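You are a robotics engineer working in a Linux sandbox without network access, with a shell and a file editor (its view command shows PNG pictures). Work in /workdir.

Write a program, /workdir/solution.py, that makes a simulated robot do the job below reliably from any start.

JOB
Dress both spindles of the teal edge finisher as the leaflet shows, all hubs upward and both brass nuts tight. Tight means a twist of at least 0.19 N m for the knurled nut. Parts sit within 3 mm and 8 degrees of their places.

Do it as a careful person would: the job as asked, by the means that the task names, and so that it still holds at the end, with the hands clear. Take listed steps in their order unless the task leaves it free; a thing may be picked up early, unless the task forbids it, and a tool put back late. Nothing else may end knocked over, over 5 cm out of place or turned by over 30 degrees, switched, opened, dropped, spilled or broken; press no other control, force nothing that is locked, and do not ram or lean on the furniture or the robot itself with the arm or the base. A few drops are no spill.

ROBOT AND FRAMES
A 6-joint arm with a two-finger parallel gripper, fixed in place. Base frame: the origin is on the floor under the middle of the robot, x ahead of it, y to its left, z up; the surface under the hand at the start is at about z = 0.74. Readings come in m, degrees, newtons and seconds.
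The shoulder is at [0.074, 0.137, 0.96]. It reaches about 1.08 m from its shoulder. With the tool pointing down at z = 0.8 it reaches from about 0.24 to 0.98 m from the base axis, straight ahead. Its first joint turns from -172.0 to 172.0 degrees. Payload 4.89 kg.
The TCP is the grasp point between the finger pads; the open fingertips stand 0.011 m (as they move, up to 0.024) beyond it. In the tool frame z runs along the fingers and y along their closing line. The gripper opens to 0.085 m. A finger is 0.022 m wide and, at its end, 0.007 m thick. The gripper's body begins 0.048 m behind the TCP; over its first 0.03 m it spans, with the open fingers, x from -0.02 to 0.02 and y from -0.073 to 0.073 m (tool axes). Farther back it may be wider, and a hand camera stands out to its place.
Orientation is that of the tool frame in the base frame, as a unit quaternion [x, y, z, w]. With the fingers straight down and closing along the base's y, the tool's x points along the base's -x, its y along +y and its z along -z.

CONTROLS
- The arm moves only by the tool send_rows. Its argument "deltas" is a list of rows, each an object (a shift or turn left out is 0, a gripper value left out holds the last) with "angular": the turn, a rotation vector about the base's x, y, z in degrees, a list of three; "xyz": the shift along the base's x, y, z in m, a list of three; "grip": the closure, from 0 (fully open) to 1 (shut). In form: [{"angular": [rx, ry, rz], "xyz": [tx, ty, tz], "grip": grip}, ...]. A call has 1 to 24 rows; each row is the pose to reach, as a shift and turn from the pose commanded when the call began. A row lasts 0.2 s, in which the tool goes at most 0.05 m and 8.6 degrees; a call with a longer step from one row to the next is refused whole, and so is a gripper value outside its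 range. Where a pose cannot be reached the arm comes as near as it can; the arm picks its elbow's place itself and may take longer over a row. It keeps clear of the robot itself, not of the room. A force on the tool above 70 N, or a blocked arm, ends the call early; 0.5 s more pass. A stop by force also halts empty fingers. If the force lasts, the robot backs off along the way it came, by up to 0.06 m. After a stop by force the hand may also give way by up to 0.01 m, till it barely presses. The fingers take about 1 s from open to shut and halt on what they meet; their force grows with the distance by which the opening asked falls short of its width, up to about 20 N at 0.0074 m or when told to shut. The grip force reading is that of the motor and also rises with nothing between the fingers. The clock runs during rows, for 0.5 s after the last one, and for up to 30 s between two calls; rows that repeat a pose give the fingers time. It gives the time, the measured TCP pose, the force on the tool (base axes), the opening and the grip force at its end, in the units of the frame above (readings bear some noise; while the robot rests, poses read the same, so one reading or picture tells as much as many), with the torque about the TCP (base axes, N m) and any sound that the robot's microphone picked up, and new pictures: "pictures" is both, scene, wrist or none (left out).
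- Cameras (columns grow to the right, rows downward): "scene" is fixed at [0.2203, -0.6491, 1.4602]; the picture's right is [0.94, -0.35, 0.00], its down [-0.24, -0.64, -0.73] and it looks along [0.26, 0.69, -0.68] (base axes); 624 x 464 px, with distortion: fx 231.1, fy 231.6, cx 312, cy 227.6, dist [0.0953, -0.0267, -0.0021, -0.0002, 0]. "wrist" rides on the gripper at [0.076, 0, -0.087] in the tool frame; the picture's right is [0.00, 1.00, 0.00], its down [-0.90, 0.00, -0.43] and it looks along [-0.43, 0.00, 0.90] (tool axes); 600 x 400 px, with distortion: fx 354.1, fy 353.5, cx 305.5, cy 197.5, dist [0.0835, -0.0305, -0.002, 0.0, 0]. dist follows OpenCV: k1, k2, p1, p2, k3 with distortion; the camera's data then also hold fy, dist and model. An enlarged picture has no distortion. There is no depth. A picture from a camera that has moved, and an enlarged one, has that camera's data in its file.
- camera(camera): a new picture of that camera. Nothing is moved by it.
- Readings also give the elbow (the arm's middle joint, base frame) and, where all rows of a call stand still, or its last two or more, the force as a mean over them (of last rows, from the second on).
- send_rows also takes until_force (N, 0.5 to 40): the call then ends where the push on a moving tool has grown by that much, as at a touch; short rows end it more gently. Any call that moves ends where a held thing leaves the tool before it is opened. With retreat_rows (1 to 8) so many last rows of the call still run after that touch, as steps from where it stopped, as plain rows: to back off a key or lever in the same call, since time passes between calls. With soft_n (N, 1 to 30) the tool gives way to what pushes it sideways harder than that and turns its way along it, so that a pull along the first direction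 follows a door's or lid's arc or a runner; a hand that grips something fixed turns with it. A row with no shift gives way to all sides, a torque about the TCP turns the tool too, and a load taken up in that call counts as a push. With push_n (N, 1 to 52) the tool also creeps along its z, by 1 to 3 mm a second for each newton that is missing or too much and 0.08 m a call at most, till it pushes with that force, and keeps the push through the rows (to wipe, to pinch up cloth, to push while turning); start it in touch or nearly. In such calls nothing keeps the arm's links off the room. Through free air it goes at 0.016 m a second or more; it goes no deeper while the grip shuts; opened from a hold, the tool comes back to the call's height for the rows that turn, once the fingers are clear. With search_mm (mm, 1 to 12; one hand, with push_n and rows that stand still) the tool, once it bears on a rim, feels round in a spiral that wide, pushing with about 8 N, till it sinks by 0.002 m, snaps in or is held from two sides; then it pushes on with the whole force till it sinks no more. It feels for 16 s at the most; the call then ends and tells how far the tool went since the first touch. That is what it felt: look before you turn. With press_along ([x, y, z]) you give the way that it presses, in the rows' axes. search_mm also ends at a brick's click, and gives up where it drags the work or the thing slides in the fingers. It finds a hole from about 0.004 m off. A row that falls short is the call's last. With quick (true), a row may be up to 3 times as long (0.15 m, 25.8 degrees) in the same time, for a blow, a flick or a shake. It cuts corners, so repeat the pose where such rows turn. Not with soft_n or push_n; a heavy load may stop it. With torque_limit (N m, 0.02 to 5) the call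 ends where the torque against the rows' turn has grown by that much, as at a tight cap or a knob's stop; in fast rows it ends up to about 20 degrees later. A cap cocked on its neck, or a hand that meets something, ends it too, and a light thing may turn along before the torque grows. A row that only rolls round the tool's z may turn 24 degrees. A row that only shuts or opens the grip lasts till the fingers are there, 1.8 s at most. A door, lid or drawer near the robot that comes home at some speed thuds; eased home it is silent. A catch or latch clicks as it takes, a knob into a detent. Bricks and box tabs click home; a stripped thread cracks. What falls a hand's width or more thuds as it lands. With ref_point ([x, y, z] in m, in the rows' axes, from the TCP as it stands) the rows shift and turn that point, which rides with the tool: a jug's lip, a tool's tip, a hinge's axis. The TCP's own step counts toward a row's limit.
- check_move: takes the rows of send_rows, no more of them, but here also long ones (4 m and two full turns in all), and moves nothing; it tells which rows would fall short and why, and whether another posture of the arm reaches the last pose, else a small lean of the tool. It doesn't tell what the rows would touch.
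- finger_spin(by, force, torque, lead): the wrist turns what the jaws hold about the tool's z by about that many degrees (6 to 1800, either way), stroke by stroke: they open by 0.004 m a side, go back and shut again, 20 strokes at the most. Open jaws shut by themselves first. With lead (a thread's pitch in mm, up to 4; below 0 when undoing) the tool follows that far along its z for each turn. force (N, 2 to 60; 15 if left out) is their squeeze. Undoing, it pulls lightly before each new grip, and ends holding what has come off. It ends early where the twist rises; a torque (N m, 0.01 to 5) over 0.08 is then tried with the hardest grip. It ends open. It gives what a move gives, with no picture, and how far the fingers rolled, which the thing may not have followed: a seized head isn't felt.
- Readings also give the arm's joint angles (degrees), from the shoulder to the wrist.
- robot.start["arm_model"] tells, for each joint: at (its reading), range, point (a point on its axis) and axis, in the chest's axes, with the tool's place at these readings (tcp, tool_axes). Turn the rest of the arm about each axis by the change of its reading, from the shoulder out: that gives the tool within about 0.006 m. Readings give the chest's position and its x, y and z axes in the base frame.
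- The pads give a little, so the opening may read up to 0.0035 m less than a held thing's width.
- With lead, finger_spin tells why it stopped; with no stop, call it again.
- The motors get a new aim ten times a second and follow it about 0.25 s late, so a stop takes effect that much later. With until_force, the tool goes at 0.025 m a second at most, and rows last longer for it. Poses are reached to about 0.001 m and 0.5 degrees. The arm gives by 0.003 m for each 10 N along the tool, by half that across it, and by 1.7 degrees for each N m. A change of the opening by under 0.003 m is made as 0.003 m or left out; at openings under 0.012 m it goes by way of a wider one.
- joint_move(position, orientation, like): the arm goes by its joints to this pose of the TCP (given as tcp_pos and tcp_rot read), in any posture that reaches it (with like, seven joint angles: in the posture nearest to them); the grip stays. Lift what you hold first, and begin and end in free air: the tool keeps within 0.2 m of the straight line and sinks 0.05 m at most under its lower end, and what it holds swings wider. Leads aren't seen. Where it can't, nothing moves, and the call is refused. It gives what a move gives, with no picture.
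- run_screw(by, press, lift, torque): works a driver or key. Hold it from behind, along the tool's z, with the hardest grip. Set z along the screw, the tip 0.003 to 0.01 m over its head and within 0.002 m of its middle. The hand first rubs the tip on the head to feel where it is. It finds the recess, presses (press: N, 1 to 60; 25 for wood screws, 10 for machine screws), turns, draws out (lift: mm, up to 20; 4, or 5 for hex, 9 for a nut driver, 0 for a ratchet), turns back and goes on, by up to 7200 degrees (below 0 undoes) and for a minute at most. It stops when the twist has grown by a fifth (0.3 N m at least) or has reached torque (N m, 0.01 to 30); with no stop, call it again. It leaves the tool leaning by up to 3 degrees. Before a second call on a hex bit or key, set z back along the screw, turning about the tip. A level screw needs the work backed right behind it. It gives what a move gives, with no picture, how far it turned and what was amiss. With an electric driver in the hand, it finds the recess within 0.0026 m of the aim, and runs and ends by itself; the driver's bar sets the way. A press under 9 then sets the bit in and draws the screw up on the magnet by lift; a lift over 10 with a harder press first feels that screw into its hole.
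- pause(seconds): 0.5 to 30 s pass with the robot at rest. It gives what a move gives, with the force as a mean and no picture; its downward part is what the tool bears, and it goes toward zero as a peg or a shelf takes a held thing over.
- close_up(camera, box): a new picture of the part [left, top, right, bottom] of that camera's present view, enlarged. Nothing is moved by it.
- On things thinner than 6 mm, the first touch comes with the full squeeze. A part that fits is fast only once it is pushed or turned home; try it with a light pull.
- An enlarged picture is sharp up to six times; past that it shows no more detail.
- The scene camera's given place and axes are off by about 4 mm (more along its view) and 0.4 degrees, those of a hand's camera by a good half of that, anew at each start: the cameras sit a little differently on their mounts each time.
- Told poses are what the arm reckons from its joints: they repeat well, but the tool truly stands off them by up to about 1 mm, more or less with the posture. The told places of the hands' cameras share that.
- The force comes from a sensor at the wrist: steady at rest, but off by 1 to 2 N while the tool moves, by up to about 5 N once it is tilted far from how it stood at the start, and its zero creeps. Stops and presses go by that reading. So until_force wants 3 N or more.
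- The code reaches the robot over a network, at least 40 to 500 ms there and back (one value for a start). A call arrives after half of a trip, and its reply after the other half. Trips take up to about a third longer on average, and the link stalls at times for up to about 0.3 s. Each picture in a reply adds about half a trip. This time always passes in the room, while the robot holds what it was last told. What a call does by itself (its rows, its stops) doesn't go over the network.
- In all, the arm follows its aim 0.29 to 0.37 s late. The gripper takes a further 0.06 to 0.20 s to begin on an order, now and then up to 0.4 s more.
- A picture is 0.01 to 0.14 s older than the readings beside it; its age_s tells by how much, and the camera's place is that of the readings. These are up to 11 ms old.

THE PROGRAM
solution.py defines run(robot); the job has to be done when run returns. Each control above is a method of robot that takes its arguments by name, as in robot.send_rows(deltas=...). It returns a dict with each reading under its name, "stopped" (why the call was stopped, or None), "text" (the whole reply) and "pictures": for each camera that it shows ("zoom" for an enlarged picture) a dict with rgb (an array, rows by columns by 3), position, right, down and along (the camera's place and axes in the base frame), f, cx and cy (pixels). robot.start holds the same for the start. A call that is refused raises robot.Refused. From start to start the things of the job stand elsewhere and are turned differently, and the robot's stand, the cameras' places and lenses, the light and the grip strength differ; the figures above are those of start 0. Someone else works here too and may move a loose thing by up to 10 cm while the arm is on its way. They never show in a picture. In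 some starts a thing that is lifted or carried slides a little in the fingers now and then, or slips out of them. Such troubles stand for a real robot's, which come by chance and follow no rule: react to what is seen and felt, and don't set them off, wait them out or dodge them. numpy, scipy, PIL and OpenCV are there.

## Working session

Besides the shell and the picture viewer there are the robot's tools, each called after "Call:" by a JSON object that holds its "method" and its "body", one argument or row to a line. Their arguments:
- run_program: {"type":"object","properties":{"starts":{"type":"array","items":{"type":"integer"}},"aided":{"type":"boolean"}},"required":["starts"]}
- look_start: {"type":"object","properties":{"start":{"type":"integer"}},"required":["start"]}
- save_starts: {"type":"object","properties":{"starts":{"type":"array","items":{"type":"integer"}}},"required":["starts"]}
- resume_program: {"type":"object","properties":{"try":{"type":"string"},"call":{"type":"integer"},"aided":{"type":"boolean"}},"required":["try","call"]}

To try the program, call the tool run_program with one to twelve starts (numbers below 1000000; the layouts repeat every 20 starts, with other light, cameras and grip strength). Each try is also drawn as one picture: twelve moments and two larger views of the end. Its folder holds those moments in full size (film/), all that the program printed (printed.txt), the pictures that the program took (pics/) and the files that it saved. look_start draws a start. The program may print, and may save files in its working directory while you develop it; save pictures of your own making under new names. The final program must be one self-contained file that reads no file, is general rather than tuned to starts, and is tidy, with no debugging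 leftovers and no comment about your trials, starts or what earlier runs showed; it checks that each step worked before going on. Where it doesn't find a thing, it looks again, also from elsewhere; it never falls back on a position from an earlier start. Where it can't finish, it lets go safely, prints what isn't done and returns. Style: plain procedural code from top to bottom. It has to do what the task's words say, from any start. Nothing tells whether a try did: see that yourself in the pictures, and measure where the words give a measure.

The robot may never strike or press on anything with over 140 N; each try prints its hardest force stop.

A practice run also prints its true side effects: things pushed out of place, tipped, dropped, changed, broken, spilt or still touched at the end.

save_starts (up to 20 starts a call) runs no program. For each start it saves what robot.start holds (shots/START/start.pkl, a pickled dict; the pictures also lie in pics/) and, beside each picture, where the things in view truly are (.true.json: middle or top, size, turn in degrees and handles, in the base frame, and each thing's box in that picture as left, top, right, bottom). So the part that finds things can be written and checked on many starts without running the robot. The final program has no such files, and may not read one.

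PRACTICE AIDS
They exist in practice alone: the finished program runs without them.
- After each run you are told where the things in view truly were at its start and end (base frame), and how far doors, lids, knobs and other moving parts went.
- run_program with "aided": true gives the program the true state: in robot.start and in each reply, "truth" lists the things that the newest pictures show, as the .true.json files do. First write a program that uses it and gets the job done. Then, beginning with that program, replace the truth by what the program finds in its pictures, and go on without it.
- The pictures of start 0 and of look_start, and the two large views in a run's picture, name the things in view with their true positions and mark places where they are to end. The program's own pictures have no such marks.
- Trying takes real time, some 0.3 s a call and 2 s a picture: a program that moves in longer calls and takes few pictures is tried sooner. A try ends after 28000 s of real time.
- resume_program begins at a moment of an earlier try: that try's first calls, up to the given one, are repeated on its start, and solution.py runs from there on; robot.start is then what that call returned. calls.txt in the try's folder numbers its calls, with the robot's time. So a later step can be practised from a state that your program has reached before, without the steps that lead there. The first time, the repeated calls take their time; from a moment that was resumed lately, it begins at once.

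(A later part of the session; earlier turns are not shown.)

View /tmp/s.png

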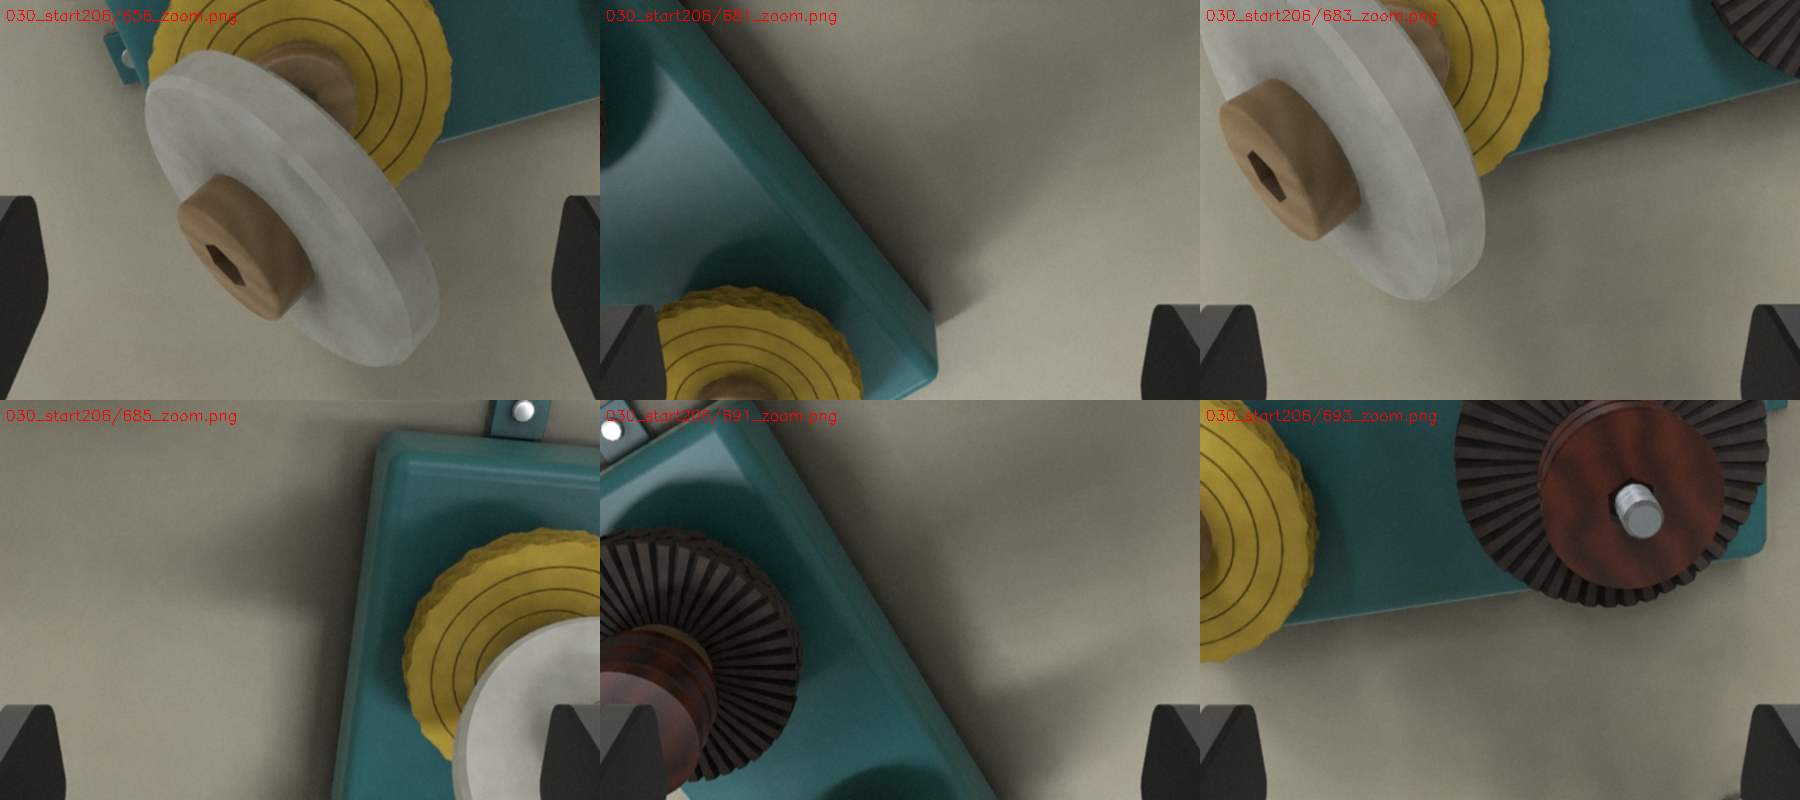

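```bash
cd /workdir && wc -l dev/main.py && sed -n 1,400p dev/main.py
```

```text
1138 dev/main.py
"""Dresses both spindles of the edge finisher as its leaflet shows.

Lengths are in m and angles in degrees, in the base frame. The hand's pose is
[x, y, z, yaw, tilt, bank]: at yaw 0 the fingers close along y and the camera is on the
robot's side; a positive tilt points the fingers ahead, a positive bank to the left.
"""
import re
from collections import namedtuple
from itertools import combinations
from types import SimpleNamespace

import cv2
import numpy as np
from scipy.ndimage import gaussian_filter1d, maximum_filter1d
from scipy.optimize import least_squares, minimize
from scipy.spatial.transform import Rotation

# radius, disc: of the widest piece; hub: radius where it is gripped;
# grip: height of the fingertips over the part's underside.
Part = namedtuple('Part', 'radius disc hub height grip colour')
PARTS = {
    'flange': Part(0.024, 0.004, 0.014, 0.014, 0.0055, 'steel'),
    'bristle wheel': Part(0.050, 0.018, 0.018, 0.030, 0.0195, 'dark'),
    'burnisher': Part(0.024, 0.028, 0.024, 0.028, 0.0120, 'red'),
    'cotton wheel': Part(0.050, 0.016, 0.018, 0.028, 0.0175, 'yellow'),
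    'felt wheel': Part(0.045, 0.014, 0.018, 0.026, 0.0155, 'white'),
    'spacer': Part(0.013, 0.012, 0.013, 0.012, 0.0015, 'blue'),
    'nut': Part(0.017, 0.016, 0.017, 0.016, 0.0030, 'yellow'),
}
STEPS = [('flange', 'left'), ('flange', 'right'), ('bristle wheel', 'left'), ('burnisher', 'left'),
         ('cotton wheel', 'right'), ('felt wheel', 'right'), ('spacer', 'right'),
         ('nut', 'left'), ('nut', 'right')]
HEX_BORE, ROUND_BORE = 0.00635, 0.005235    # from the middle to the wall
BOSS_RADIUS, BOSS_HEIGHT = 0.0105, 0.005    # of the boss on a nut's underside
NUT_TWIST, NUT_PITCH = 0.25, 1.5            # N m, mm

# width: of what is gripped; slack: how much too high the hand may stop; slide: a shift before the fingers close;
# rest: tilt and bank for setting the part down; level: whether it then stands upright.
Grasp = namedtuple('Grasp', 'pose width opening slack slide rest level')

# The finisher; heights are over the table.
HOUSING_HALF = np.array([0.060, 0.138])
HOUSING_TOP, COLLAR_LEVEL, FIRST_SEAT = 0.050, 0.0525, 0.062
COLLAR_RADIUS, TIP_RADIUS, SPINDLE_GAP = 0.0238, 0.00396, 0.150
TIP = {'left': 0.149, 'right': 0.157}
THREAD, NUT_LEAD_IN = 0.019, 0.0055         # how far under the tip the hexagon begins, and a nut first rests

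# The robot.
FULL_OPENING, PALM = 0.0852, 0.048
SHOULDER = np.array([0.06, 0.0, 0.96])
ARM_LENGTH, ARM_OFFSET, WRIST_LINK, HAND_LENGTH = 0.805, 0.127, 0.100, 0.242
CARRY, SURVEY = 0.225, 0.380                # heights of the TCP over the table
TILTS = (-62, -45, -30, -20, -10, 0, 10, 20, 27, 33, 39, 45, 56)
PINCH_BANK, PINCH_OPENING = 52, 0.040       # for taking a wheel by its edge
UP = np.array([0.0, 0.0, 1.0])

# The map of the table, and colours against the table's own:
# log brightness, log red/green, log blue/green, spread of brightness, spread of hue.
CELL = 0.002
CORNER = np.array([0.2, -0.8])
GRID = CORNER + CELL * np.stack(np.mgrid[0:520, 0:750], -1)
COLOURS = {
    'table': (0.0, 0.0, 0.0, 0.25, 0.025),
    'steel': (-0.1, -0.07, 0.12, 0.3, 0.04),
    'white': (0.3, -0.03, 0.07, 0.08, 0.03),
    'dark': (-1.1, 0.06, 0.05, 0.3, 0.07),
    'yellow': (-0.3, 0.15, -0.8, 0.4, 0.2),
    'red': (-0.85, 0.36, 0.0, 0.3, 0.12),
    'blue': (-0.5, -0.4, 0.62, 0.4, 0.17),
    'teal': (-0.35, -0.64, 0.15, 0.4, 0.14),
    'wood': (0.0, 0.2, -0.17, 0.3, 0.07),
}


class Setback(Exception):
    """A step did not work."""


# ---------------------------------------------------------------- moving

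def pose_at(xy, z, yaw, tilt=0, bank=0):
    return np.array([xy[0], xy[1], z, yaw, tilt, bank], float)


def orientation(yaw, tilt=0, bank=0):
    return Rotation.from_euler('ZYX', [yaw, 180 - tilt, -bank], degrees=True)


def direction(angle):
    return np.stack([np.cos(np.radians(angle)), np.sin(np.radians(angle))], -1)


def unit(vector):
    return vector / np.linalg.norm(vector)


def wrap(angle, period):
    return (angle + period / 2) % period - period / 2


def bearing(xy):
    return np.degrees(np.arctan2(xy[1] - SHOULDER[1], xy[0] - SHOULDER[0]))


def finger_reach(opening):
    """How far the fingertips stand beyond the TCP."""
    return np.interp(opening, [0, 0.013, 0.0255, 0.0384, 0.0516, 0.0684, 0.0852],
                     [0.0243, 0.0247, 0.0243, 0.0233, 0.0211, 0.0173, 0.0113])


def wrist_joint(pose):
    """Where the forearm ends at this pose, and how far that is from the shoulder."""
    axis = orientation(*pose[3:]).apply([0, 0, 1])
    centre = pose[:3] - HAND_LENGTH * axis - SHOULDER
    swing = np.arcsin(ARM_OFFSET / max(np.hypot(*centre[:2]), ARM_OFFSET))
    sideways = np.r_[direction(np.degrees(np.arctan2(centre[1], centre[0]) - swing) + 90), 0]
    joint = centre + WRIST_LINK * unit(np.cross(sideways, axis))
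    return SHOULDER + joint, np.linalg.norm(joint - ARM_OFFSET * sideways)


def in_reach(pose):
    return wrist_joint(pose)[1] < ARM_LENGTH


def take_over_pose(job):
    """Takes the measured pose for the commanded one."""
    job.rotation = Rotation.from_quat(job.reading['tcp_rot'])
    yaw, pitch, bank = (job.rotation * orientation(0).inv()).as_euler('ZYX', degrees=True)
    rough = job.reading['joint angles'][0] - job.reading['joint angles'][-1]
    job.pose = np.r_[job.reading['tcp_pos'], rough + wrap(yaw - rough, 360), -pitch, bank]


def move(job, goal, step=0.04, touch=None):
    """Goes straight to a pose. Returns False if a touch of so many newtons ended the move."""
    start, way = job.pose, goal - job.pose
    count = int(np.ceil(max(np.linalg.norm(way[:3]) / step, np.linalg.norm(way[3:]) / 7, 1)))
    poses = [*np.linspace(start, goal, count + 1)[1:], goal]
    guard = {'until_force': touch} if touch else {}
    for first in range(0, len(poses), 24):
        batch = poses[first:first + 24]
        rows = [{'xyz': (pose[:3] - job.pose[:3]).tolist(),
                 'angular': (orientation(*pose[3:]) * job.rotation.inv()).as_rotvec(degrees=True).tolist()}
                for pose in batch]
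        job.reading = job.robot.send_rows(deltas=rows, **guard)
        job.pose = batch[-1]
        reached, stopped = np.array(job.reading['tcp_pos']), job.reading['stopped']
        touched = bool(touch and stopped and 'as much as was asked' in stopped)
        if touched:
            job.pose = start + way * ((reached - start[:3]) @ way[:3]) / (way[:3] @ way[:3])
        elif stopped or np.linalg.norm(reached - job.pose[:3]) > 0.005:
            take_over_pose(job)
            raise Setback(stopped or 'the arm fell short of a pose')
        job.rotation = orientation(*job.pose[3:])
        if touched:
            return False
    return True


def move_to_height(job, z, **how):
    return move(job, np.r_[job.pose[:2], z, job.pose[3:]], **how)


def rise(job):
    if job.pose[2] < job.table + job.carry - 0.001:
        move_to_height(job, job.table + job.carry, step=0.025)


def pulled_into_reach(pose):
    pose = pose.copy()
    while not in_reach(pose) and np.linalg.norm(pose[:2] - SHOULDER[:2]) > 0.4:
        pose[:2] -= 0.005 * direction(bearing(pose))
    return pose


def overhead(job, pose):
    return np.r_[pose[:2], job.table + job.carry, pose[3:]]


def travel(job, pose):
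    """Goes over a pose at carrying height; with the hand upright where the direct way is out of reach."""
    goal = overhead(job, pose)
    if not all(in_reach(waypoint) for waypoint in np.linspace(job.pose, goal, 12)[1:-1]):
        for end in (job.pose, goal):
            move(job, pulled_into_reach(pose_at(end, end[2], end[3])))
    move(job, goal)


def set_opening(job, opening):
    closure = float(np.clip(1 - opening / FULL_OPENING, 0, 1))
    job.reading = job.robot.send_rows(deltas=[{'grip': closure}])


def holds(job, width):
    return -0.005 < job.reading['gripper_width'] - width < 0.012 and job.reading['grasp_force'] > 5


# ---------------------------------------------------------------- the hand's camera

def as_view(picture):
    return SimpleNamespace(
        rgb=picture['rgb'].astype(np.float32), position=np.array(picture['position']),
        axes=np.array([picture['right'], picture['down'], picture['along']]),
        focal=np.array([picture['f'], picture.get('fy', picture['f'])]),
        centre=np.array([picture['cx'], picture['cy']]), dist=picture.get('dist', np.zeros(5)))


def corrected(view, error):
    """The view with its camera shifted and turned, in its own axes, by the mount's error."""
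    return SimpleNamespace(**{**vars(view), 'position': view.position + error[:3] @ view.axes,
                              'axes': Rotation.from_rotvec(error[3:]).as_matrix() @ view.axes})


def project(view, points):
    local = (points - view.position) @ view.axes.T
    x, y = local[..., 0] / local[..., 2], local[..., 1] / local[..., 2]
    k1, k2, p1, p2, k3 = view.dist
    r2 = x * x + y * y
    radial = 1 + r2 * (k1 + r2 * (k2 + r2 * k3))
    return view.centre + view.focal * np.stack([x * radial + 2 * p1 * x * y + p2 * (r2 + 2 * x * x),
                                                y * radial + 2 * p2 * x * y + p1 * (r2 + 2 * y * y)], -1)


def sample(view, points):
    """The picture's colours at a grid of points in the room."""
    pixels = np.clip(project(view, points), -1, 9999).astype(np.float32)
    return cv2.remap(view.rgb, pixels[..., 0], pixels[..., 1], cv2.INTER_LINEAR, borderMode=cv2.BORDER_REPLICATE)


def along_sight(view, point, z):
    """The point at height z that the camera sees in the same place."""
    return view.position + (point - view.position) * (z - view.position[2]) / (point[2] - view.position[2])


def wide_picture(job):
    return job.robot.camera(camera='wrist')['pictures']['wrist']


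def close_view(job, point, radius):
    """An enlarged picture of what lies within that radius of a point."""
    tool = Rotation.from_quat(job.reading['tcp_rot'])
    camera = corrected(SimpleNamespace(**{
        **vars(job.camera), 'position': job.reading['tcp_pos'] + tool.apply(job.camera.position),
        'axes': tool.apply(job.camera.axes)}), job.camera_error)
    size = np.array(camera.rgb.shape[1::-1])
    half = size / size[1] * np.clip(camera.focal[0] * radius / np.linalg.norm(point - camera.position), 34, 190)
    middle = np.clip(project(camera, point), half, size - half)
    box = [int(edge) for edge in np.r_[middle - half, middle + half]]
    return corrected(as_view(job.robot.close_up(camera='wrist', box=box)['pictures']['zoom']), job.camera_error)


# ---------------------------------------------------------------- outlines in enlarged pictures

def circle(radius):
    normals = direction(np.arange(0, 360, 6))
    return SimpleNamespace(points=radius * normals, normals=normals, spins=[0])


def hexagon(apothem):
    """A hexagon with a corner on its x axis."""
    angles = np.repeat(np.arange(30, 360, 60), 9)
    along = np.tile(np.linspace(-0.45, 0.45, 9), 6)[:, None]
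    return SimpleNamespace(points=apothem * (direction(angles) + along * direction(angles + 90)),
                           normals=direction(angles), spins=np.arange(-30, 30, 4))


def bore(kind):
    return circle(ROUND_BORE) if kind == 'nut' else hexagon(HEX_BORE)


def in_room(face, flat, origin=1):
    """Puts flat points on a face [x, y, z, yaw, pitch, spin]; with origin 0, flat directions."""
    axes = Rotation.from_euler('ZYZ', face[3:], degrees=True).as_matrix()
    return origin * face[:3] + flat @ axes[:, :2].T


def edge_map(image, blur):
    """For each pixel a complex number: how clear an edge is there, up to 1, at twice its normal's angle."""
    dx, dy = np.gradient(cv2.GaussianBlur(np.sqrt(image + 4), (0, 0), blur), axis=(0, 1))
    energy = (dx * dx + dy * dy).sum(2)
    return ((dx + 1j * dy) ** 2).sum(2) / (energy + 6 * np.median(energy) + 1e-5)


def search_outline(view, outline, face, reach):
    """Slides and spins an outline within a face's plane. Returns the best face and its match, up to 1."""
    pixel = 0.00015
    slack = int(reach / pixel)
    half = slack + int(np.linalg.norm(outline.points, axis=1).max() / pixel) + 2
    image = sample(view, in_room(face, pixel * np.stack(np.mgrid[-half:half + 1, -half:half + 1], -1)))
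    edges, best, best_match = edge_map(image, 1.3), face, -1
    for spin in outline.spins:
        turn = complex(*direction(spin))
        match = np.zeros((2 * slack + 1, 2 * slack + 1))
        for point, normal in zip(outline.points @ [1, 1j] * turn / pixel, outline.normals @ [1, 1j] * turn):
            i, j = half - slack + round(point.real), half - slack + round(point.imag)
            match += (edges[i:i + 2 * slack + 1, j:j + 2 * slack + 1] / normal ** 2).real / len(outline.points)
        if match.max() > best_match:
            shift = pixel * (np.array(np.unravel_index(match.argmax(), match.shape)) - slack)
            best, best_match = np.r_[in_room(face, shift), face[3:5], face[5] + spin], match.max()
    return best, best_match


def best_outline(view, outline, reach, faces):
    return max((search_outline(view, outline, face, reach) for face in faces), key=lambda found: found[1])


def fit_outline(view, outline, face, rise_by=0.0, pitch_by=0.0):
    """Fits an outline to the edges near it; its height and pitch may change by about so much.

    Returns the face and the share of the outline that lies on an edge.
    """
    freedom = np.array([0.01, 0.01, rise_by, 0, pitch_by, 20 * (len(outline.spins) > 1)])
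    tangents = outline.normals @ [[0, 1], [-1, 0]]
    guess, change = face, np.zeros(6)
    for span in (0.0009, 0.0006, 0.0004):
        points, normals, along = in_room(face, outline.points), *(
            in_room(face, flat, 0) for flat in (outline.normals, tangents))
        steps = np.arange(-span - 0.0003, span + 0.0003, 0.00002)
        lines = points[:, None] + normals[:, None] * steps[:, None]
        profile = sum(sample(view, lines + shift * along[:, None]) for shift in np.linspace(-4e-4, 4e-4, 7))
        slope = np.linalg.norm(gaussian_filter1d(profile, 4, axis=1, order=1), axis=2)
        crests = slope * (slope == maximum_filter1d(slope, 7, axis=1)) * (abs(steps) <= span)
        outermost = ((crests >= 0.4 * crests.max(1)[:, None]) * np.arange(len(steps))).argmax(1)
        found = project(view, lines[np.arange(len(lines)), outermost])
        across = (project(view, points + 1e-4 * along) - project(view, points)) @ [[0, 1], [-1, 0]]
        across /= np.linalg.norm(across, axis=1)[:, None]

        def misfit(trial):
            model = project(view, in_room(guess + freedom * trial, outline.points))
            return np.r_[((model - found) * across).sum(1), trial]

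        solution = least_squares(misfit, change, loss='cauchy', f_scale=1.0)
        change = solution.x
        face = guess + freedom * change
    tolerance = max(1.3, 0.00015 * view.focal[0] / np.linalg.norm(face[:3] - view.position))
    return face, np.mean(abs(solution.fun[:-6]) < tolerance)


def measure_flat(job, entry, reach):
    """Looks for a listed part's bore from above and renews its entry. Returns whether it lies flat there."""
    top, outline = np.r_[entry.xy, entry.floor + PARTS[entry.kind].height], bore(entry.kind)
    view = close_view(job, top, reach + 0.009)
    face, match = search_outline(view, outline, np.r_[top, 0, 0, 0], reach)
    face, share = fit_outline(view, outline, face)
    if match < 0.55 or share < 0.6:
        return False
    entry.xy, entry.spin = face[:2], face[5]
    return True


# ---------------------------------------------------------------- the pose of a part that has fallen

def cylinders(kind):
    """A part's cylinders as (radius, lower end, upper end) about its middle, the widest first."""
    part = PARTS[kind]
    bottom, top = -part.height / 2, part.height / 2
    if kind == 'nut':
        return [(part.radius, bottom + BOSS_HEIGHT, top), (BOSS_RADIUS, bottom, bottom + BOSS_HEIGHT)]
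    if part.hub == part.radius:
        return [(part.radius, bottom, top)]
    return [(part.radius, bottom, bottom + part.disc), (part.hub, bottom + part.disc, top)]


def leaning(lean, towards):
    return np.r_[np.sin(np.radians(lean)) * direction(towards), np.cos(np.radians(lean))]


def resting_height(kind, axis):
    """How far a part's middle lies over its lowest point."""
    return max(radius * np.hypot(*axis[:2]) - end * axis[2] for radius, *ends in cylinders(kind) for end in ends)


def visible_edges(kind, axis, sight):
    """Short strokes, about a part's middle, along the edges that show from the direction of sight."""
    facing, side = axis @ sight, unit(np.cross(axis, sight))
    front, face = np.cross(side, axis), np.copysign(PARTS[kind].height / 2, facing)
    around = direction(np.interp(range(41), [0, 2, 14, 16, 40], [-90, -90, 90, 90, 450]))
    depth = np.interp(range(41), [0, 2, 14, 16], [0, 1, 1, 0])
    widest, *disc_ends = cylinders(kind)[0]
    strokes = []
    for radius, low, high in [*cylinders(kind), (ROUND_BORE if kind == 'nut' else 1.05 * HEX_BORE, face, face)]:
        level = low + (high - low) * (depth if facing < 0 else 1 - depth)
        to_disc = (np.mean(disc_ends) - level) / facing
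        passes = np.linalg.norm(radius * around + np.outer(to_disc, [front @ sight, 0]), axis=1)
        shown = (to_disc < 0) | (passes > widest - 1e-4)
        line = radius * around @ [front, side] + np.outer(level, axis)
        strokes.append(np.stack([line[:-1], line[1:]], 1)[shown[:-1] & shown[1:]])
    return np.concatenate(strokes)


def edge_match(views, kind, middles, axis):
    """How well a part fits the views' edges at each of some nearby places; parallel lines count for nothing."""
    middle, total = middles.mean(0), 0
    for view in views:
        ends = project(view, middle + visible_edges(kind, axis, unit(view.position - middle)))
        strokes = (ends[:, 1] - ends[:, 0]) @ [1j, 1]
        weights, normals = np.sqrt(abs(strokes)), -np.exp(2j * np.angle(strokes))
        template = weights * (normals - np.average(normals, weights=weights)) / weights.sum()
        pixels = ends.mean(1) + (project(view, middles) - project(view, middle))[:, None]
        edges = cv2.remap(view.edges, pixels.astype(np.float32), None, cv2.INTER_LINEAR)
        total = total + edges[..., 0] @ template.real + edges[..., 1] @ template.imag
```

```bash
cd /workdir && sed -n 400,800p dev/main.py
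```

```text
        total = total + edges[..., 0] @ template.real + edges[..., 1] @ template.imag
    return total / len(views)


def fit_pose(views, kind, xy, floors):
    """Tries every lean on these floors near a place and refines the best. Returns match, middle and axis."""
    places = np.r_[xy, 0] + 0.002 * np.mgrid[-12:13, -12:13, :1].reshape(3, -1).T
    guesses = []
    for lean in range(0, 181, 10):
        for towards in np.linspace(0, 360, int(36 * np.sin(np.radians(lean))) + 1, endpoint=False):
            for floor in floors:
                middles = places + (floor + resting_height(kind, leaning(lean, towards))) * UP
                match = edge_match(views, kind, middles, leaning(lean, towards))
                guesses.append((match.max(), *middles[match.argmax()], lean, towards))

    def misfit(pose):
        sunk = min(floors) + resting_height(kind, leaning(*pose[3:])) - pose[2]
        return 40 * max(sunk - 0.002, 0) - edge_match(views, kind, pose[None, :3], leaning(*pose[3:]))[0]

    steps = np.vstack([np.zeros(5), np.diag([0.002, 0.002, 0.003, 6, 10])])
    best = min((minimize(misfit, guess, method='Nelder-Mead',
                         options={'initial_simplex': guess + steps, 'xatol': 0.1, 'fatol': 0.001})
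                for guess in np.array(sorted(guesses)[-15:])[:, 1:]), key=lambda fit: fit.fun)
    return -best.fun, best.x[:3], leaning(*best.x[3:])


def with_edges(view, point):
    millimetre = 0.001 * view.focal[0] / np.linalg.norm(view.position - point)
    edges = edge_map(view.rgb, max(0.8, 0.35 * millimetre))
    view.edges = cv2.GaussianBlur(np.dstack([edges.real, edges.imag]), (0, 0), 0.7 * millimetre)
    return view


# ---------------------------------------------------------------- the map of the table

def disc_kernel(inner, outer):
    count = int(outer / CELL) + 1
    distance = CELL * np.hypot(*np.mgrid[-count:count + 1, -count:count + 1])
    return ((distance >= inner) & (distance <= outer)).astype(np.uint8)


def share_around(mask, seen, inner, outer):
    """For each cell, the share of a ring around it that the mask covers."""
    kernel = disc_kernel(inner, outer) / disc_kernel(inner, outer).sum()
    covered, visible = (cv2.filter2D(layer.astype(np.float32), -1, kernel) for layer in (mask, seen))
    return covered / np.maximum(visible, 0.75)


def distance_from(xy):
    return np.hypot(GRID[..., 0] - xy[0], GRID[..., 1] - xy[1])


def cells(points):
    index = np.round((points[..., :2] - CORNER) / CELL).astype(int)
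    return tuple(np.moveaxis(np.clip(index, 0, np.array(GRID.shape[:2]) - 1), -1, 0))


def on_housing(job, xy, margin=0.0):
    middle = (job.spindles['left'] + job.spindles['right']) / 2
    local = (xy - middle) @ direction(job.facing + np.array([0, 90])).T
    return (abs(local) < HOUSING_HALF + margin).all(-1)


def within_range(xy):
    return abs(np.linalg.norm(xy - SHOULDER[:2], axis=-1) - 0.72) < 0.44


def colour_chart(job, picture):
    """Sorts the map's cells by their colour in a picture that was taken with the fingers open."""
    view, level = corrected(as_view(picture), job.camera_error), job.table + 0.015
    points = np.dstack([GRID, np.full(GRID.shape[:2], level)])
    local, pixels = (points - view.position) @ view.axes.T, project(view, points)
    seen = local[..., 2] > 0.7 * np.linalg.norm(local, axis=2)
    seen &= ((pixels > 1) & (pixels < np.array(view.rgb.shape[1::-1]) - 2)).all(2)
    seen &= (local[..., 1] < 0.14 * local[..., 2]) | (abs(local[..., 0]) < 0.3 * local[..., 2])
    view.rgb = cv2.GaussianBlur(view.rgb, (0, 0), 0.8)
    red, green, blue = np.moveaxis(np.log(cv2.GaussianBlur(sample(view, points), (0, 0), 0.7) + 6), 2, 0)
    tone = np.dstack([(red + green + blue) / 3, red - green, blue - green])
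    tone -= np.median(tone[seen & (tone[..., 2] < 0) & (abs(tone[..., 1]) < 0.15)], 0)
    plain = (seen & (np.hypot(tone[..., 1], tone[..., 2]) < 0.05) & (abs(tone[..., 0]) < 0.6)).astype(np.float32)
    shade = cv2.GaussianBlur(np.dstack([tone * plain[..., None], plain]), (0, 0), 20)
    tone -= shade[..., :3] / (shade[..., 3:] + 0.002)
    costs = [((tone[..., 0] - light) / spread) ** 2 + ((tone[..., 1:] - np.float32(hue)) ** 2).sum(2) / tint ** 2
             + 2 * np.log(spread * tint * tint) for light, *hue, spread, tint in COLOURS.values()]
    nearest = np.argmin(costs, 0)
    masks = {name: seen & (nearest == index) for index, name in enumerate(COLOURS)}
    return SimpleNamespace(picture=picture, view=view, level=level, seen=seen, tone=tone, masks=masks)


def peaks(score, spacing):
    """The places and heights of a map's highest peaks."""
    found = []
    while score.max() > 0.25 and len(found) < 16:
        xy = GRID[np.unravel_index(score.argmax(), score.shape)]
        found.append((xy, float(score.max())))
        score = score * (distance_from(xy) > spacing)
    return found


def round_patches(chart, colour, ground, inner, radius):
    """Round patches of a colour that lie on the ground mask, as (point, score) pairs."""
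    own = chart.masks[colour] | chart.masks['white'] & (colour == 'steel')
    around = share_around(1.0 * ground - own, chart.seen, radius + 0.005, radius + 0.015)
    score = cv2.GaussianBlur(share_around(own, chart.seen, inner, radius - 0.002) * around, (0, 0), 1.5)
    return [(np.r_[xy, chart.level], height) for xy, height in peaks(score, 2 * radius)]


def note_leaflet(job, chart):
    """Marks large white areas as the leaflet's board."""
    contours, _ = cv2.findContours(chart.masks['white'].astype(np.uint8), cv2.RETR_EXTERNAL, cv2.CHAIN_APPROX_SIMPLE)
    for contour in contours:
        if cv2.contourArea(contour) * CELL ** 2 > 0.012:
            cv2.fillConvexPoly(job.leaflet, cv2.convexHull(contour), 1)


def loose_part(kind, xy, floor, score, settled=False):
    """An entry for the list. A settled part is known to stand upright; floor is where its underside then is."""
    return SimpleNamespace(kind=kind, xy=xy, floor=floor, axis=UP, spin=0, score=score, settled=settled,
                           misses=0, tried=[])


def middle_of(entry):
    return np.r_[entry.xy, entry.floor + PARTS[entry.kind].height / 2]


def note_parts(job, chart):
    """Adds the loose parts that a chart shows to the list, or renews their entries."""
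    ground = chart.masks['table'] | chart.masks['teal'] & on_housing(job, GRID, 0.05)
    for kind in {kind for kind, _ in job.to_do}:
        part = PARTS[kind]
        inner = part.hub + 0.008 if 'wheel' in kind else 0.007
        for point, score in round_patches(chart, part.colour, ground, inner, part.radius):
            floor = job.table + HOUSING_TOP
            if not on_housing(job, along_sight(chart.view, point, floor + 0.7 * part.disc)[:2]):
                floor = job.table
            xy = along_sight(chart.view, point, floor + 0.7 * part.disc)[:2]
            sight = np.array([along_sight(chart.view, point, job.table + z)[:2] for z in np.arange(0.05, 0.17, 0.01)])
            on_spindle = any(np.linalg.norm(sight - spindle, axis=1).min() < 0.015 for spindle in job.spindles.values())
            in_wall = floor == job.table and on_housing(job, xy, part.radius / 2)
            if on_spindle or in_wall or job.leaflet[cells(xy)] or not within_range(xy):
                continue
            entry = next((old for old in job.loose
                          if old.kind == kind and np.linalg.norm(old.xy - xy) < part.radius + 0.015), None)
            if entry is None:
                job.loose.append(loose_part(kind, xy, floor, score))
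            elif score > entry.score - 0.2:
                entry.xy, entry.floor, entry.score = xy, floor, max(score, entry.score)


def note_changes(job, kind, charts):
    """Lists the places that look otherwise than at first: a part that has fallen may not show its own colour."""
    radius, changed, seen = PARTS[kind].radius, 0, 0
    for chart, picture in zip(charts, job.first_pictures):
        difference = (chart.tone - colour_chart(job, picture).tone) / [0.2, 0.06, 0.06]
        changed, seen = changed + chart.seen * (np.linalg.norm(difference, axis=2) > 1), seen + chart.seen
    change = changed / np.maximum(seen, 1)
    for entry in job.loose:
        if entry.score > 0.6 and change[cells(entry.xy)] > 0.5:
            change[distance_from(entry.xy) < PARTS[entry.kind].radius + 0.008] = 0
    for side, spindle in job.spindles.items():
        change[distance_from(spindle) < max((PARTS[other].radius + 0.01 for other in job.dressed[side]), default=0)] = 0
    change[~within_range(GRID)] = 0
    for xy, score in peaks(share_around(change, seen > 0, 0, 0.8 * radius), 2 * radius):
        job.loose.append(loose_part(kind, xy, job.table, 0.25 + 0.3 * score))


def forget_gone_parts(job, chart):
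    """Drops the entries whose place a chart shows bare."""
    for entry in list(job.loose):
        part, ground = PARTS[entry.kind], 'table' if entry.floor < job.table + 0.02 else 'teal'
        place = along_sight(chart.view, np.r_[entry.xy, entry.floor + 0.7 * part.disc], chart.level)
        if chart.masks[ground][distance_from(place) < part.radius].mean() > 0.8:
            job.loose = [other for other in job.loose if other is not entry]


def sweep(job, attempt):
    """Charts the table from above; each attempt looks from other places."""
    yaw, shift = [(0, 0), (45, 0.07), (-45, -0.07)][attempt % 3]
    rise(job)
    set_opening(job, FULL_OPENING)
    move(job, pulled_into_reach(pose_at(job.pose, job.table + SURVEY, job.pose[3])))
    charts = []
    for row, (x, tilt) in enumerate([(0.37, 0), (0.57, 0), (0.73, 10)]):
        for y in [-0.33, -0.04, 0.25][::(-1) ** row]:
            move(job, pulled_into_reach(pose_at((x, y + shift), job.table + SURVEY, yaw, tilt)))
            charts.append(colour_chart(job, wide_picture(job)))
    return charts


def list_parts(job, charts):
    for chart in charts:
        note_parts(job, chart)
    for chart in charts:
        forget_gone_parts(job, chart)


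def look_around(job, kind, attempt):
    """Renews the list when a part of this kind has gone astray."""
    charts = sweep(job, attempt)
    list_parts(job, charts)
    if attempt == 0:
        note_changes(job, kind, charts)
        list_parts(job, charts)


def height_map(job, leave_out=None):
    """How high things stand on each cell; 0 where the table is free."""
    heights = job.leaflet * (job.table + np.minimum(1.4 * CELL * np.cumsum(job.leaflet, 0) + 0.015, 0.27))
    blocks = [(on_housing(job, GRID), job.table + HOUSING_TOP + 0.003)]
    for side, spindle in job.spindles.items():
        distance, top = distance_from(spindle), job.table + FIRST_SEAT
        lug = spindle + 0.48 * (spindle - job.spindles['left' if side == 'right' else 'right'])
        blocks += [(distance < 0.008, job.table + TIP[side]), (distance < COLLAR_RADIUS, top),
                   (distance_from(lug) < 0.016, job.table + 0.01)]
        for part in (PARTS[kind] for kind in job.dressed[side]):
            blocks += [(distance < part.radius, top + part.disc), (distance < part.hub, top + part.height)]
            top += part.height
    for entry in job.loose:
        if entry.score > 0.55 and (leave_out is None or np.linalg.norm(entry.xy - leave_out) > 0.025):
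            part, distance = PARTS[entry.kind], distance_from(entry.xy) - 0.004
            blocks += [(distance < part.radius, entry.floor + part.disc), (distance < part.hub, entry.floor + part.height)]
    for mask, top in blocks:
        heights[mask] = np.maximum(heights[mask], top)
    return heights.astype(np.float32)


def room_map(free):
    return CELL * cv2.distanceTransform(free.astype(np.uint8), cv2.DIST_L2, 5)


def free_spots(job):
    """Some roomy places, the best first, well within the stretch of table that the things stand on."""
    room = room_map(height_map(job) == 0)
    inside = np.minimum(GRID - job.bounds[0], job.bounds[1] - GRID).min(2)
    reach = distance_from(SHOULDER)
    merit = np.minimum(room, 0.11) + 0.2 * np.minimum(inside, 0.08) - 0.1 * (distance_from(job.pose) + reach)
    merit[(inside < 0) | (room < 0.06) | (reach < 0.42) | (reach > 0.8)] = -1
    spots = []
    while len(spots) < 5 and merit.max() > -1:
        spots.append(GRID[np.unravel_index(merit.argmax(), merit.shape)])
        merit[distance_from(spots[-1]) < 0.08] = -1
    if not spots:
        raise Setback('there is no free place on the table')
    return spots


# ---------------------------------------------------------------- finding the finisher

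def find_spindles(job, charts):
    """Takes the best pair of steel collars on teal for the spindles."""
    pairs = []
    for chart in charts:
        collars = [(along_sight(chart.view, point, job.table + COLLAR_LEVEL)[:2], score) for point, score
                   in round_patches(chart, 'steel', chart.masks['teal'], 0.005, COLLAR_RADIUS + 0.002)]
        pairs += [(a[1] + b[1], a[0], b[0]) for a, b in combinations(collars, 2)
                  if abs(np.linalg.norm(a[0] - b[0]) - SPINDLE_GAP) < 0.012 and not job.leaflet[cells(a[0])]]
    if not pairs:
        raise Setback('the finisher is not to be seen')
    _, *best = max(pairs, key=lambda pair: pair[0])
    set_spindles(job, *sorted(best, key=lambda xy: -xy[1]))


def set_spindles(job, left, right):
    job.spindles = {'left': left, 'right': right}
    job.facing = np.degrees(np.arctan2(right[0] - left[0], left[1] - right[1]))


def feel_table(job):
    """Measures the table's height by a light touch."""
    spot = free_spots(job)[0]
    move(job, pose_at(spot, job.table + CARRY, bearing(spot)))
    move_to_height(job, job.table + 0.08, step=0.02)
    if move_to_height(job, job.table - 0.01, step=0.003, touch=4):
        raise Setback('no table under the hand')
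    height = job.pose[2] - finger_reach(job.reading['gripper_width'])
    rise(job)
    if abs(height - job.table) > 0.012:
        raise Setback('something lies on the place for feeling the table')
    job.table = height


def sight_spindles(job, twist):
    """Measures each spindle's collar from above and its tip from three sides, just where a held part will be."""
    sightings = []
    for index, (side, xy) in enumerate(job.spindles.items()):
        collar = (COLLAR_LEVEL, COLLAR_RADIUS, 0.05, 0.28, (0.0003, 0.002))
        tip = (TIP[side], TIP_RADIUS, 0, 0.013, (0.00015, 0.0003))
        for turn, (level, radius, ahead, above, doubt) in [(0, collar), (-100, tip), (0, tip), (100, tip)]:
            centre, yaw = np.r_[xy, job.table + level], bearing(xy) + turn + twist
            move(job, pulled_into_reach(pose_at(xy + ahead * direction(yaw), centre[2] + above, yaw)), step=0.025)
            view = close_view(job, centre, radius + 0.012)
            face, match = best_outline(view, circle(radius), 0.012, [
                np.r_[along_sight(view, centre, centre[2] + shift), 0, 0, 0] for shift in np.linspace(-0.009, 0.009, 7)])
            face, _ = fit_outline(view, circle(radius), face, rise_by=0.005)
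            if match > 0.4:
                sightings.append((view, index, centre[2], view.axes @ (face[:3] - view.position), doubt))
        rise(job)
    return sightings


def calibrate(job, attempt):
    """Solves for the spindles' exact places and the error of the camera's mount."""
    job.camera_error = np.zeros(6)
    sightings = sight_spindles(job, 20 * attempt)

    def misfit(unknown):
        errors = [unknown[:3] / 0.002, unknown[3:6] / 0.003]
        for view, index, level, seen, (across, along) in sightings:
            camera, ray = corrected(view, unknown[:6]), unit(seen)
            error = camera.axes @ (np.r_[unknown[6 + 2 * index:8 + 2 * index], level] - camera.position) - seen
            errors.append((error - (error @ ray) * ray) / across + (error @ ray) * ray / along)
        return np.concatenate(errors)

    solution = least_squares(misfit, np.r_[np.zeros(6), job.spindles['left'], job.spindles['right']],
                             x_scale=0.001, loss='soft_l1')
    left, right = solution.x[6:8], solution.x[8:]
    agreeing = (abs(solution.fun[6:]).reshape(-1, 3) < 5).all(1).sum()
    if agreeing < 7 or abs(np.linalg.norm(left - right) - SPINDLE_GAP) > 0.002:
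        raise Setback('the spindles are not seen well')
    job.camera_error = solution.x[:6]
    set_spindles(job, left, right)


def get_bearings(job):
    for attempt in range(3):
        try:
            charts = sweep(job, attempt)
            job.first_pictures = job.first_pictures or [chart.picture for chart in charts]
            for chart in charts:
                note_leaflet(job, chart)
            find_spindles(job, charts)
            list_parts(job, charts)
            for entry in job.loose:
                entry.settled = True
            places = [*job.spindles.values(), *(entry.xy for entry in job.loose if entry.score > 0.7)]
            job.bounds = np.min(places, 0), np.max(places, 0)
            feel_table(job)
            calibrate(job, attempt)
            return
        except Setback as setback:
            print('Looking again:', setback)
    raise Setback('the finisher could not be located')


# ---------------------------------------------------------------- picking up

def hand_points(opening):
    """Points on the underside of the fingers, the camera and the wrist, in the tool frame."""
    tip, half = finger_reach(opening), opening / 2
    outline = [(0.011, half, tip), (0.011, half + 0.007, tip), (0.012, half + 0.012, tip - 0.02),
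               (0.018, half + 0.024, tip - 0.032), (0.02, half + 0.035, tip - 0.045), (0.02, 0.073, -PALM),
               (0.02, 0.045, -PALM), (0.02, 0.015, -PALM)]
    points = [(a * x, b * y, z) for x, y, z in outline for a in (-1, 0, 1) for b in (-1, 1)]
    points += [(x, y, -0.08) for x in (-0.06, -0.045, 0.05, 0.065, 0.08, 0.092) for y in (-0.018, 0, 0.018)]
    points += [(*np.interp(back, [0.075, 0.14, 0.19], [0.04, 0.05, 0.07]) * direction(angle), -back)
               for back in np.arange(0.075, 0.32, 0.02) for angle in range(0, 360, 15)]
    return np.array(points)


def least_crowded(job, options, opening, leave_out=None):
    """Of (cost, pose, ...) options, the one in reach that costs least once nearness to other things is added."""
    heights = height_map(job, leave_out)
    margins = [(cv2.dilate(heights, disc_kernel(0, margin)), penalty) for margin, penalty
               in ((0.002, 3000), (0.005, 300), (0.008, 60), (0.012, 15), (0.02, 10))]
    hand, plans = hand_points(opening), []
    forearm = np.array([[*radius * direction(angle), -0.065] for radius in (0.025, 0.06) for angle in range(0, 360, 30)])
    for cost, pose, *more in options:
        joint = wrist_joint(pose)[0]
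        if in_reach(pose) and in_reach(overhead(job, pose)) and joint[2] > job.table + 0.09:
            points = np.vstack([pose[:3] + orientation(*pose[3:]).apply(hand), joint + forearm])
            under = cells(points)
            cost += sum(penalty for layer, penalty in margins if (layer[under] > points[:, 2]).any())
            plans.append((cost, pose, *more))
    return min(plans, key=lambda plan: plan[0], default=None)


def measure_fallen(job, entry):
    """Looks at a listed part from three sides and renews its entry, however it lies. Returns whether it is there."""
    part, point, views = PARTS[entry.kind], np.r_[entry.xy, entry.floor + 0.02], []
    for turn in np.array([-110, 0, 110]) + [-35, 0, 35][entry.misses % 3]:
        yaws = bearing(entry.xy) + turn * np.array([1, 0.75, 0.5, 0])
        _, pose = least_crowded(job, [
            (40 * rank, pulled_into_reach(pose_at(entry.xy - 0.06 * direction(yaw), job.table + CARRY, yaw)))
            for rank, yaw in enumerate(yaws)], FULL_OPENING)
        travel(job, pose)
        views.append(with_edges(close_view(job, point, part.radius + 0.045), point))
    match, middle, axis = fit_pose(views, entry.kind, entry.xy, job.table + np.array([0, 0.017, HOUSING_TOP]))
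    others = [*job.spindles.values(), *(other.xy for other in job.loose if other.kind != entry.kind and other.score > 0.7)]
    if match < 0.28 or np.linalg.norm(others - middle[:2], axis=1).min() < 0.015:
        return False
    if axis[2] < 0 and len(cylinders(entry.kind)) == 1:
        axis = -axis
    entry.xy, entry.axis = middle[:2], axis if np.hypot(*axis[:2]) > 0.09 else np.sign(axis[2]) * UP
    entry.floor = max(middle[2], job.table + resting_height(entry.kind, entry.axis)) - part.height / 2
    return True


def find_part(job, kind):
    """Looks closely at a loose part of this kind. Returns its entry."""
    sweeps = 0
    for _ in range(16):
```

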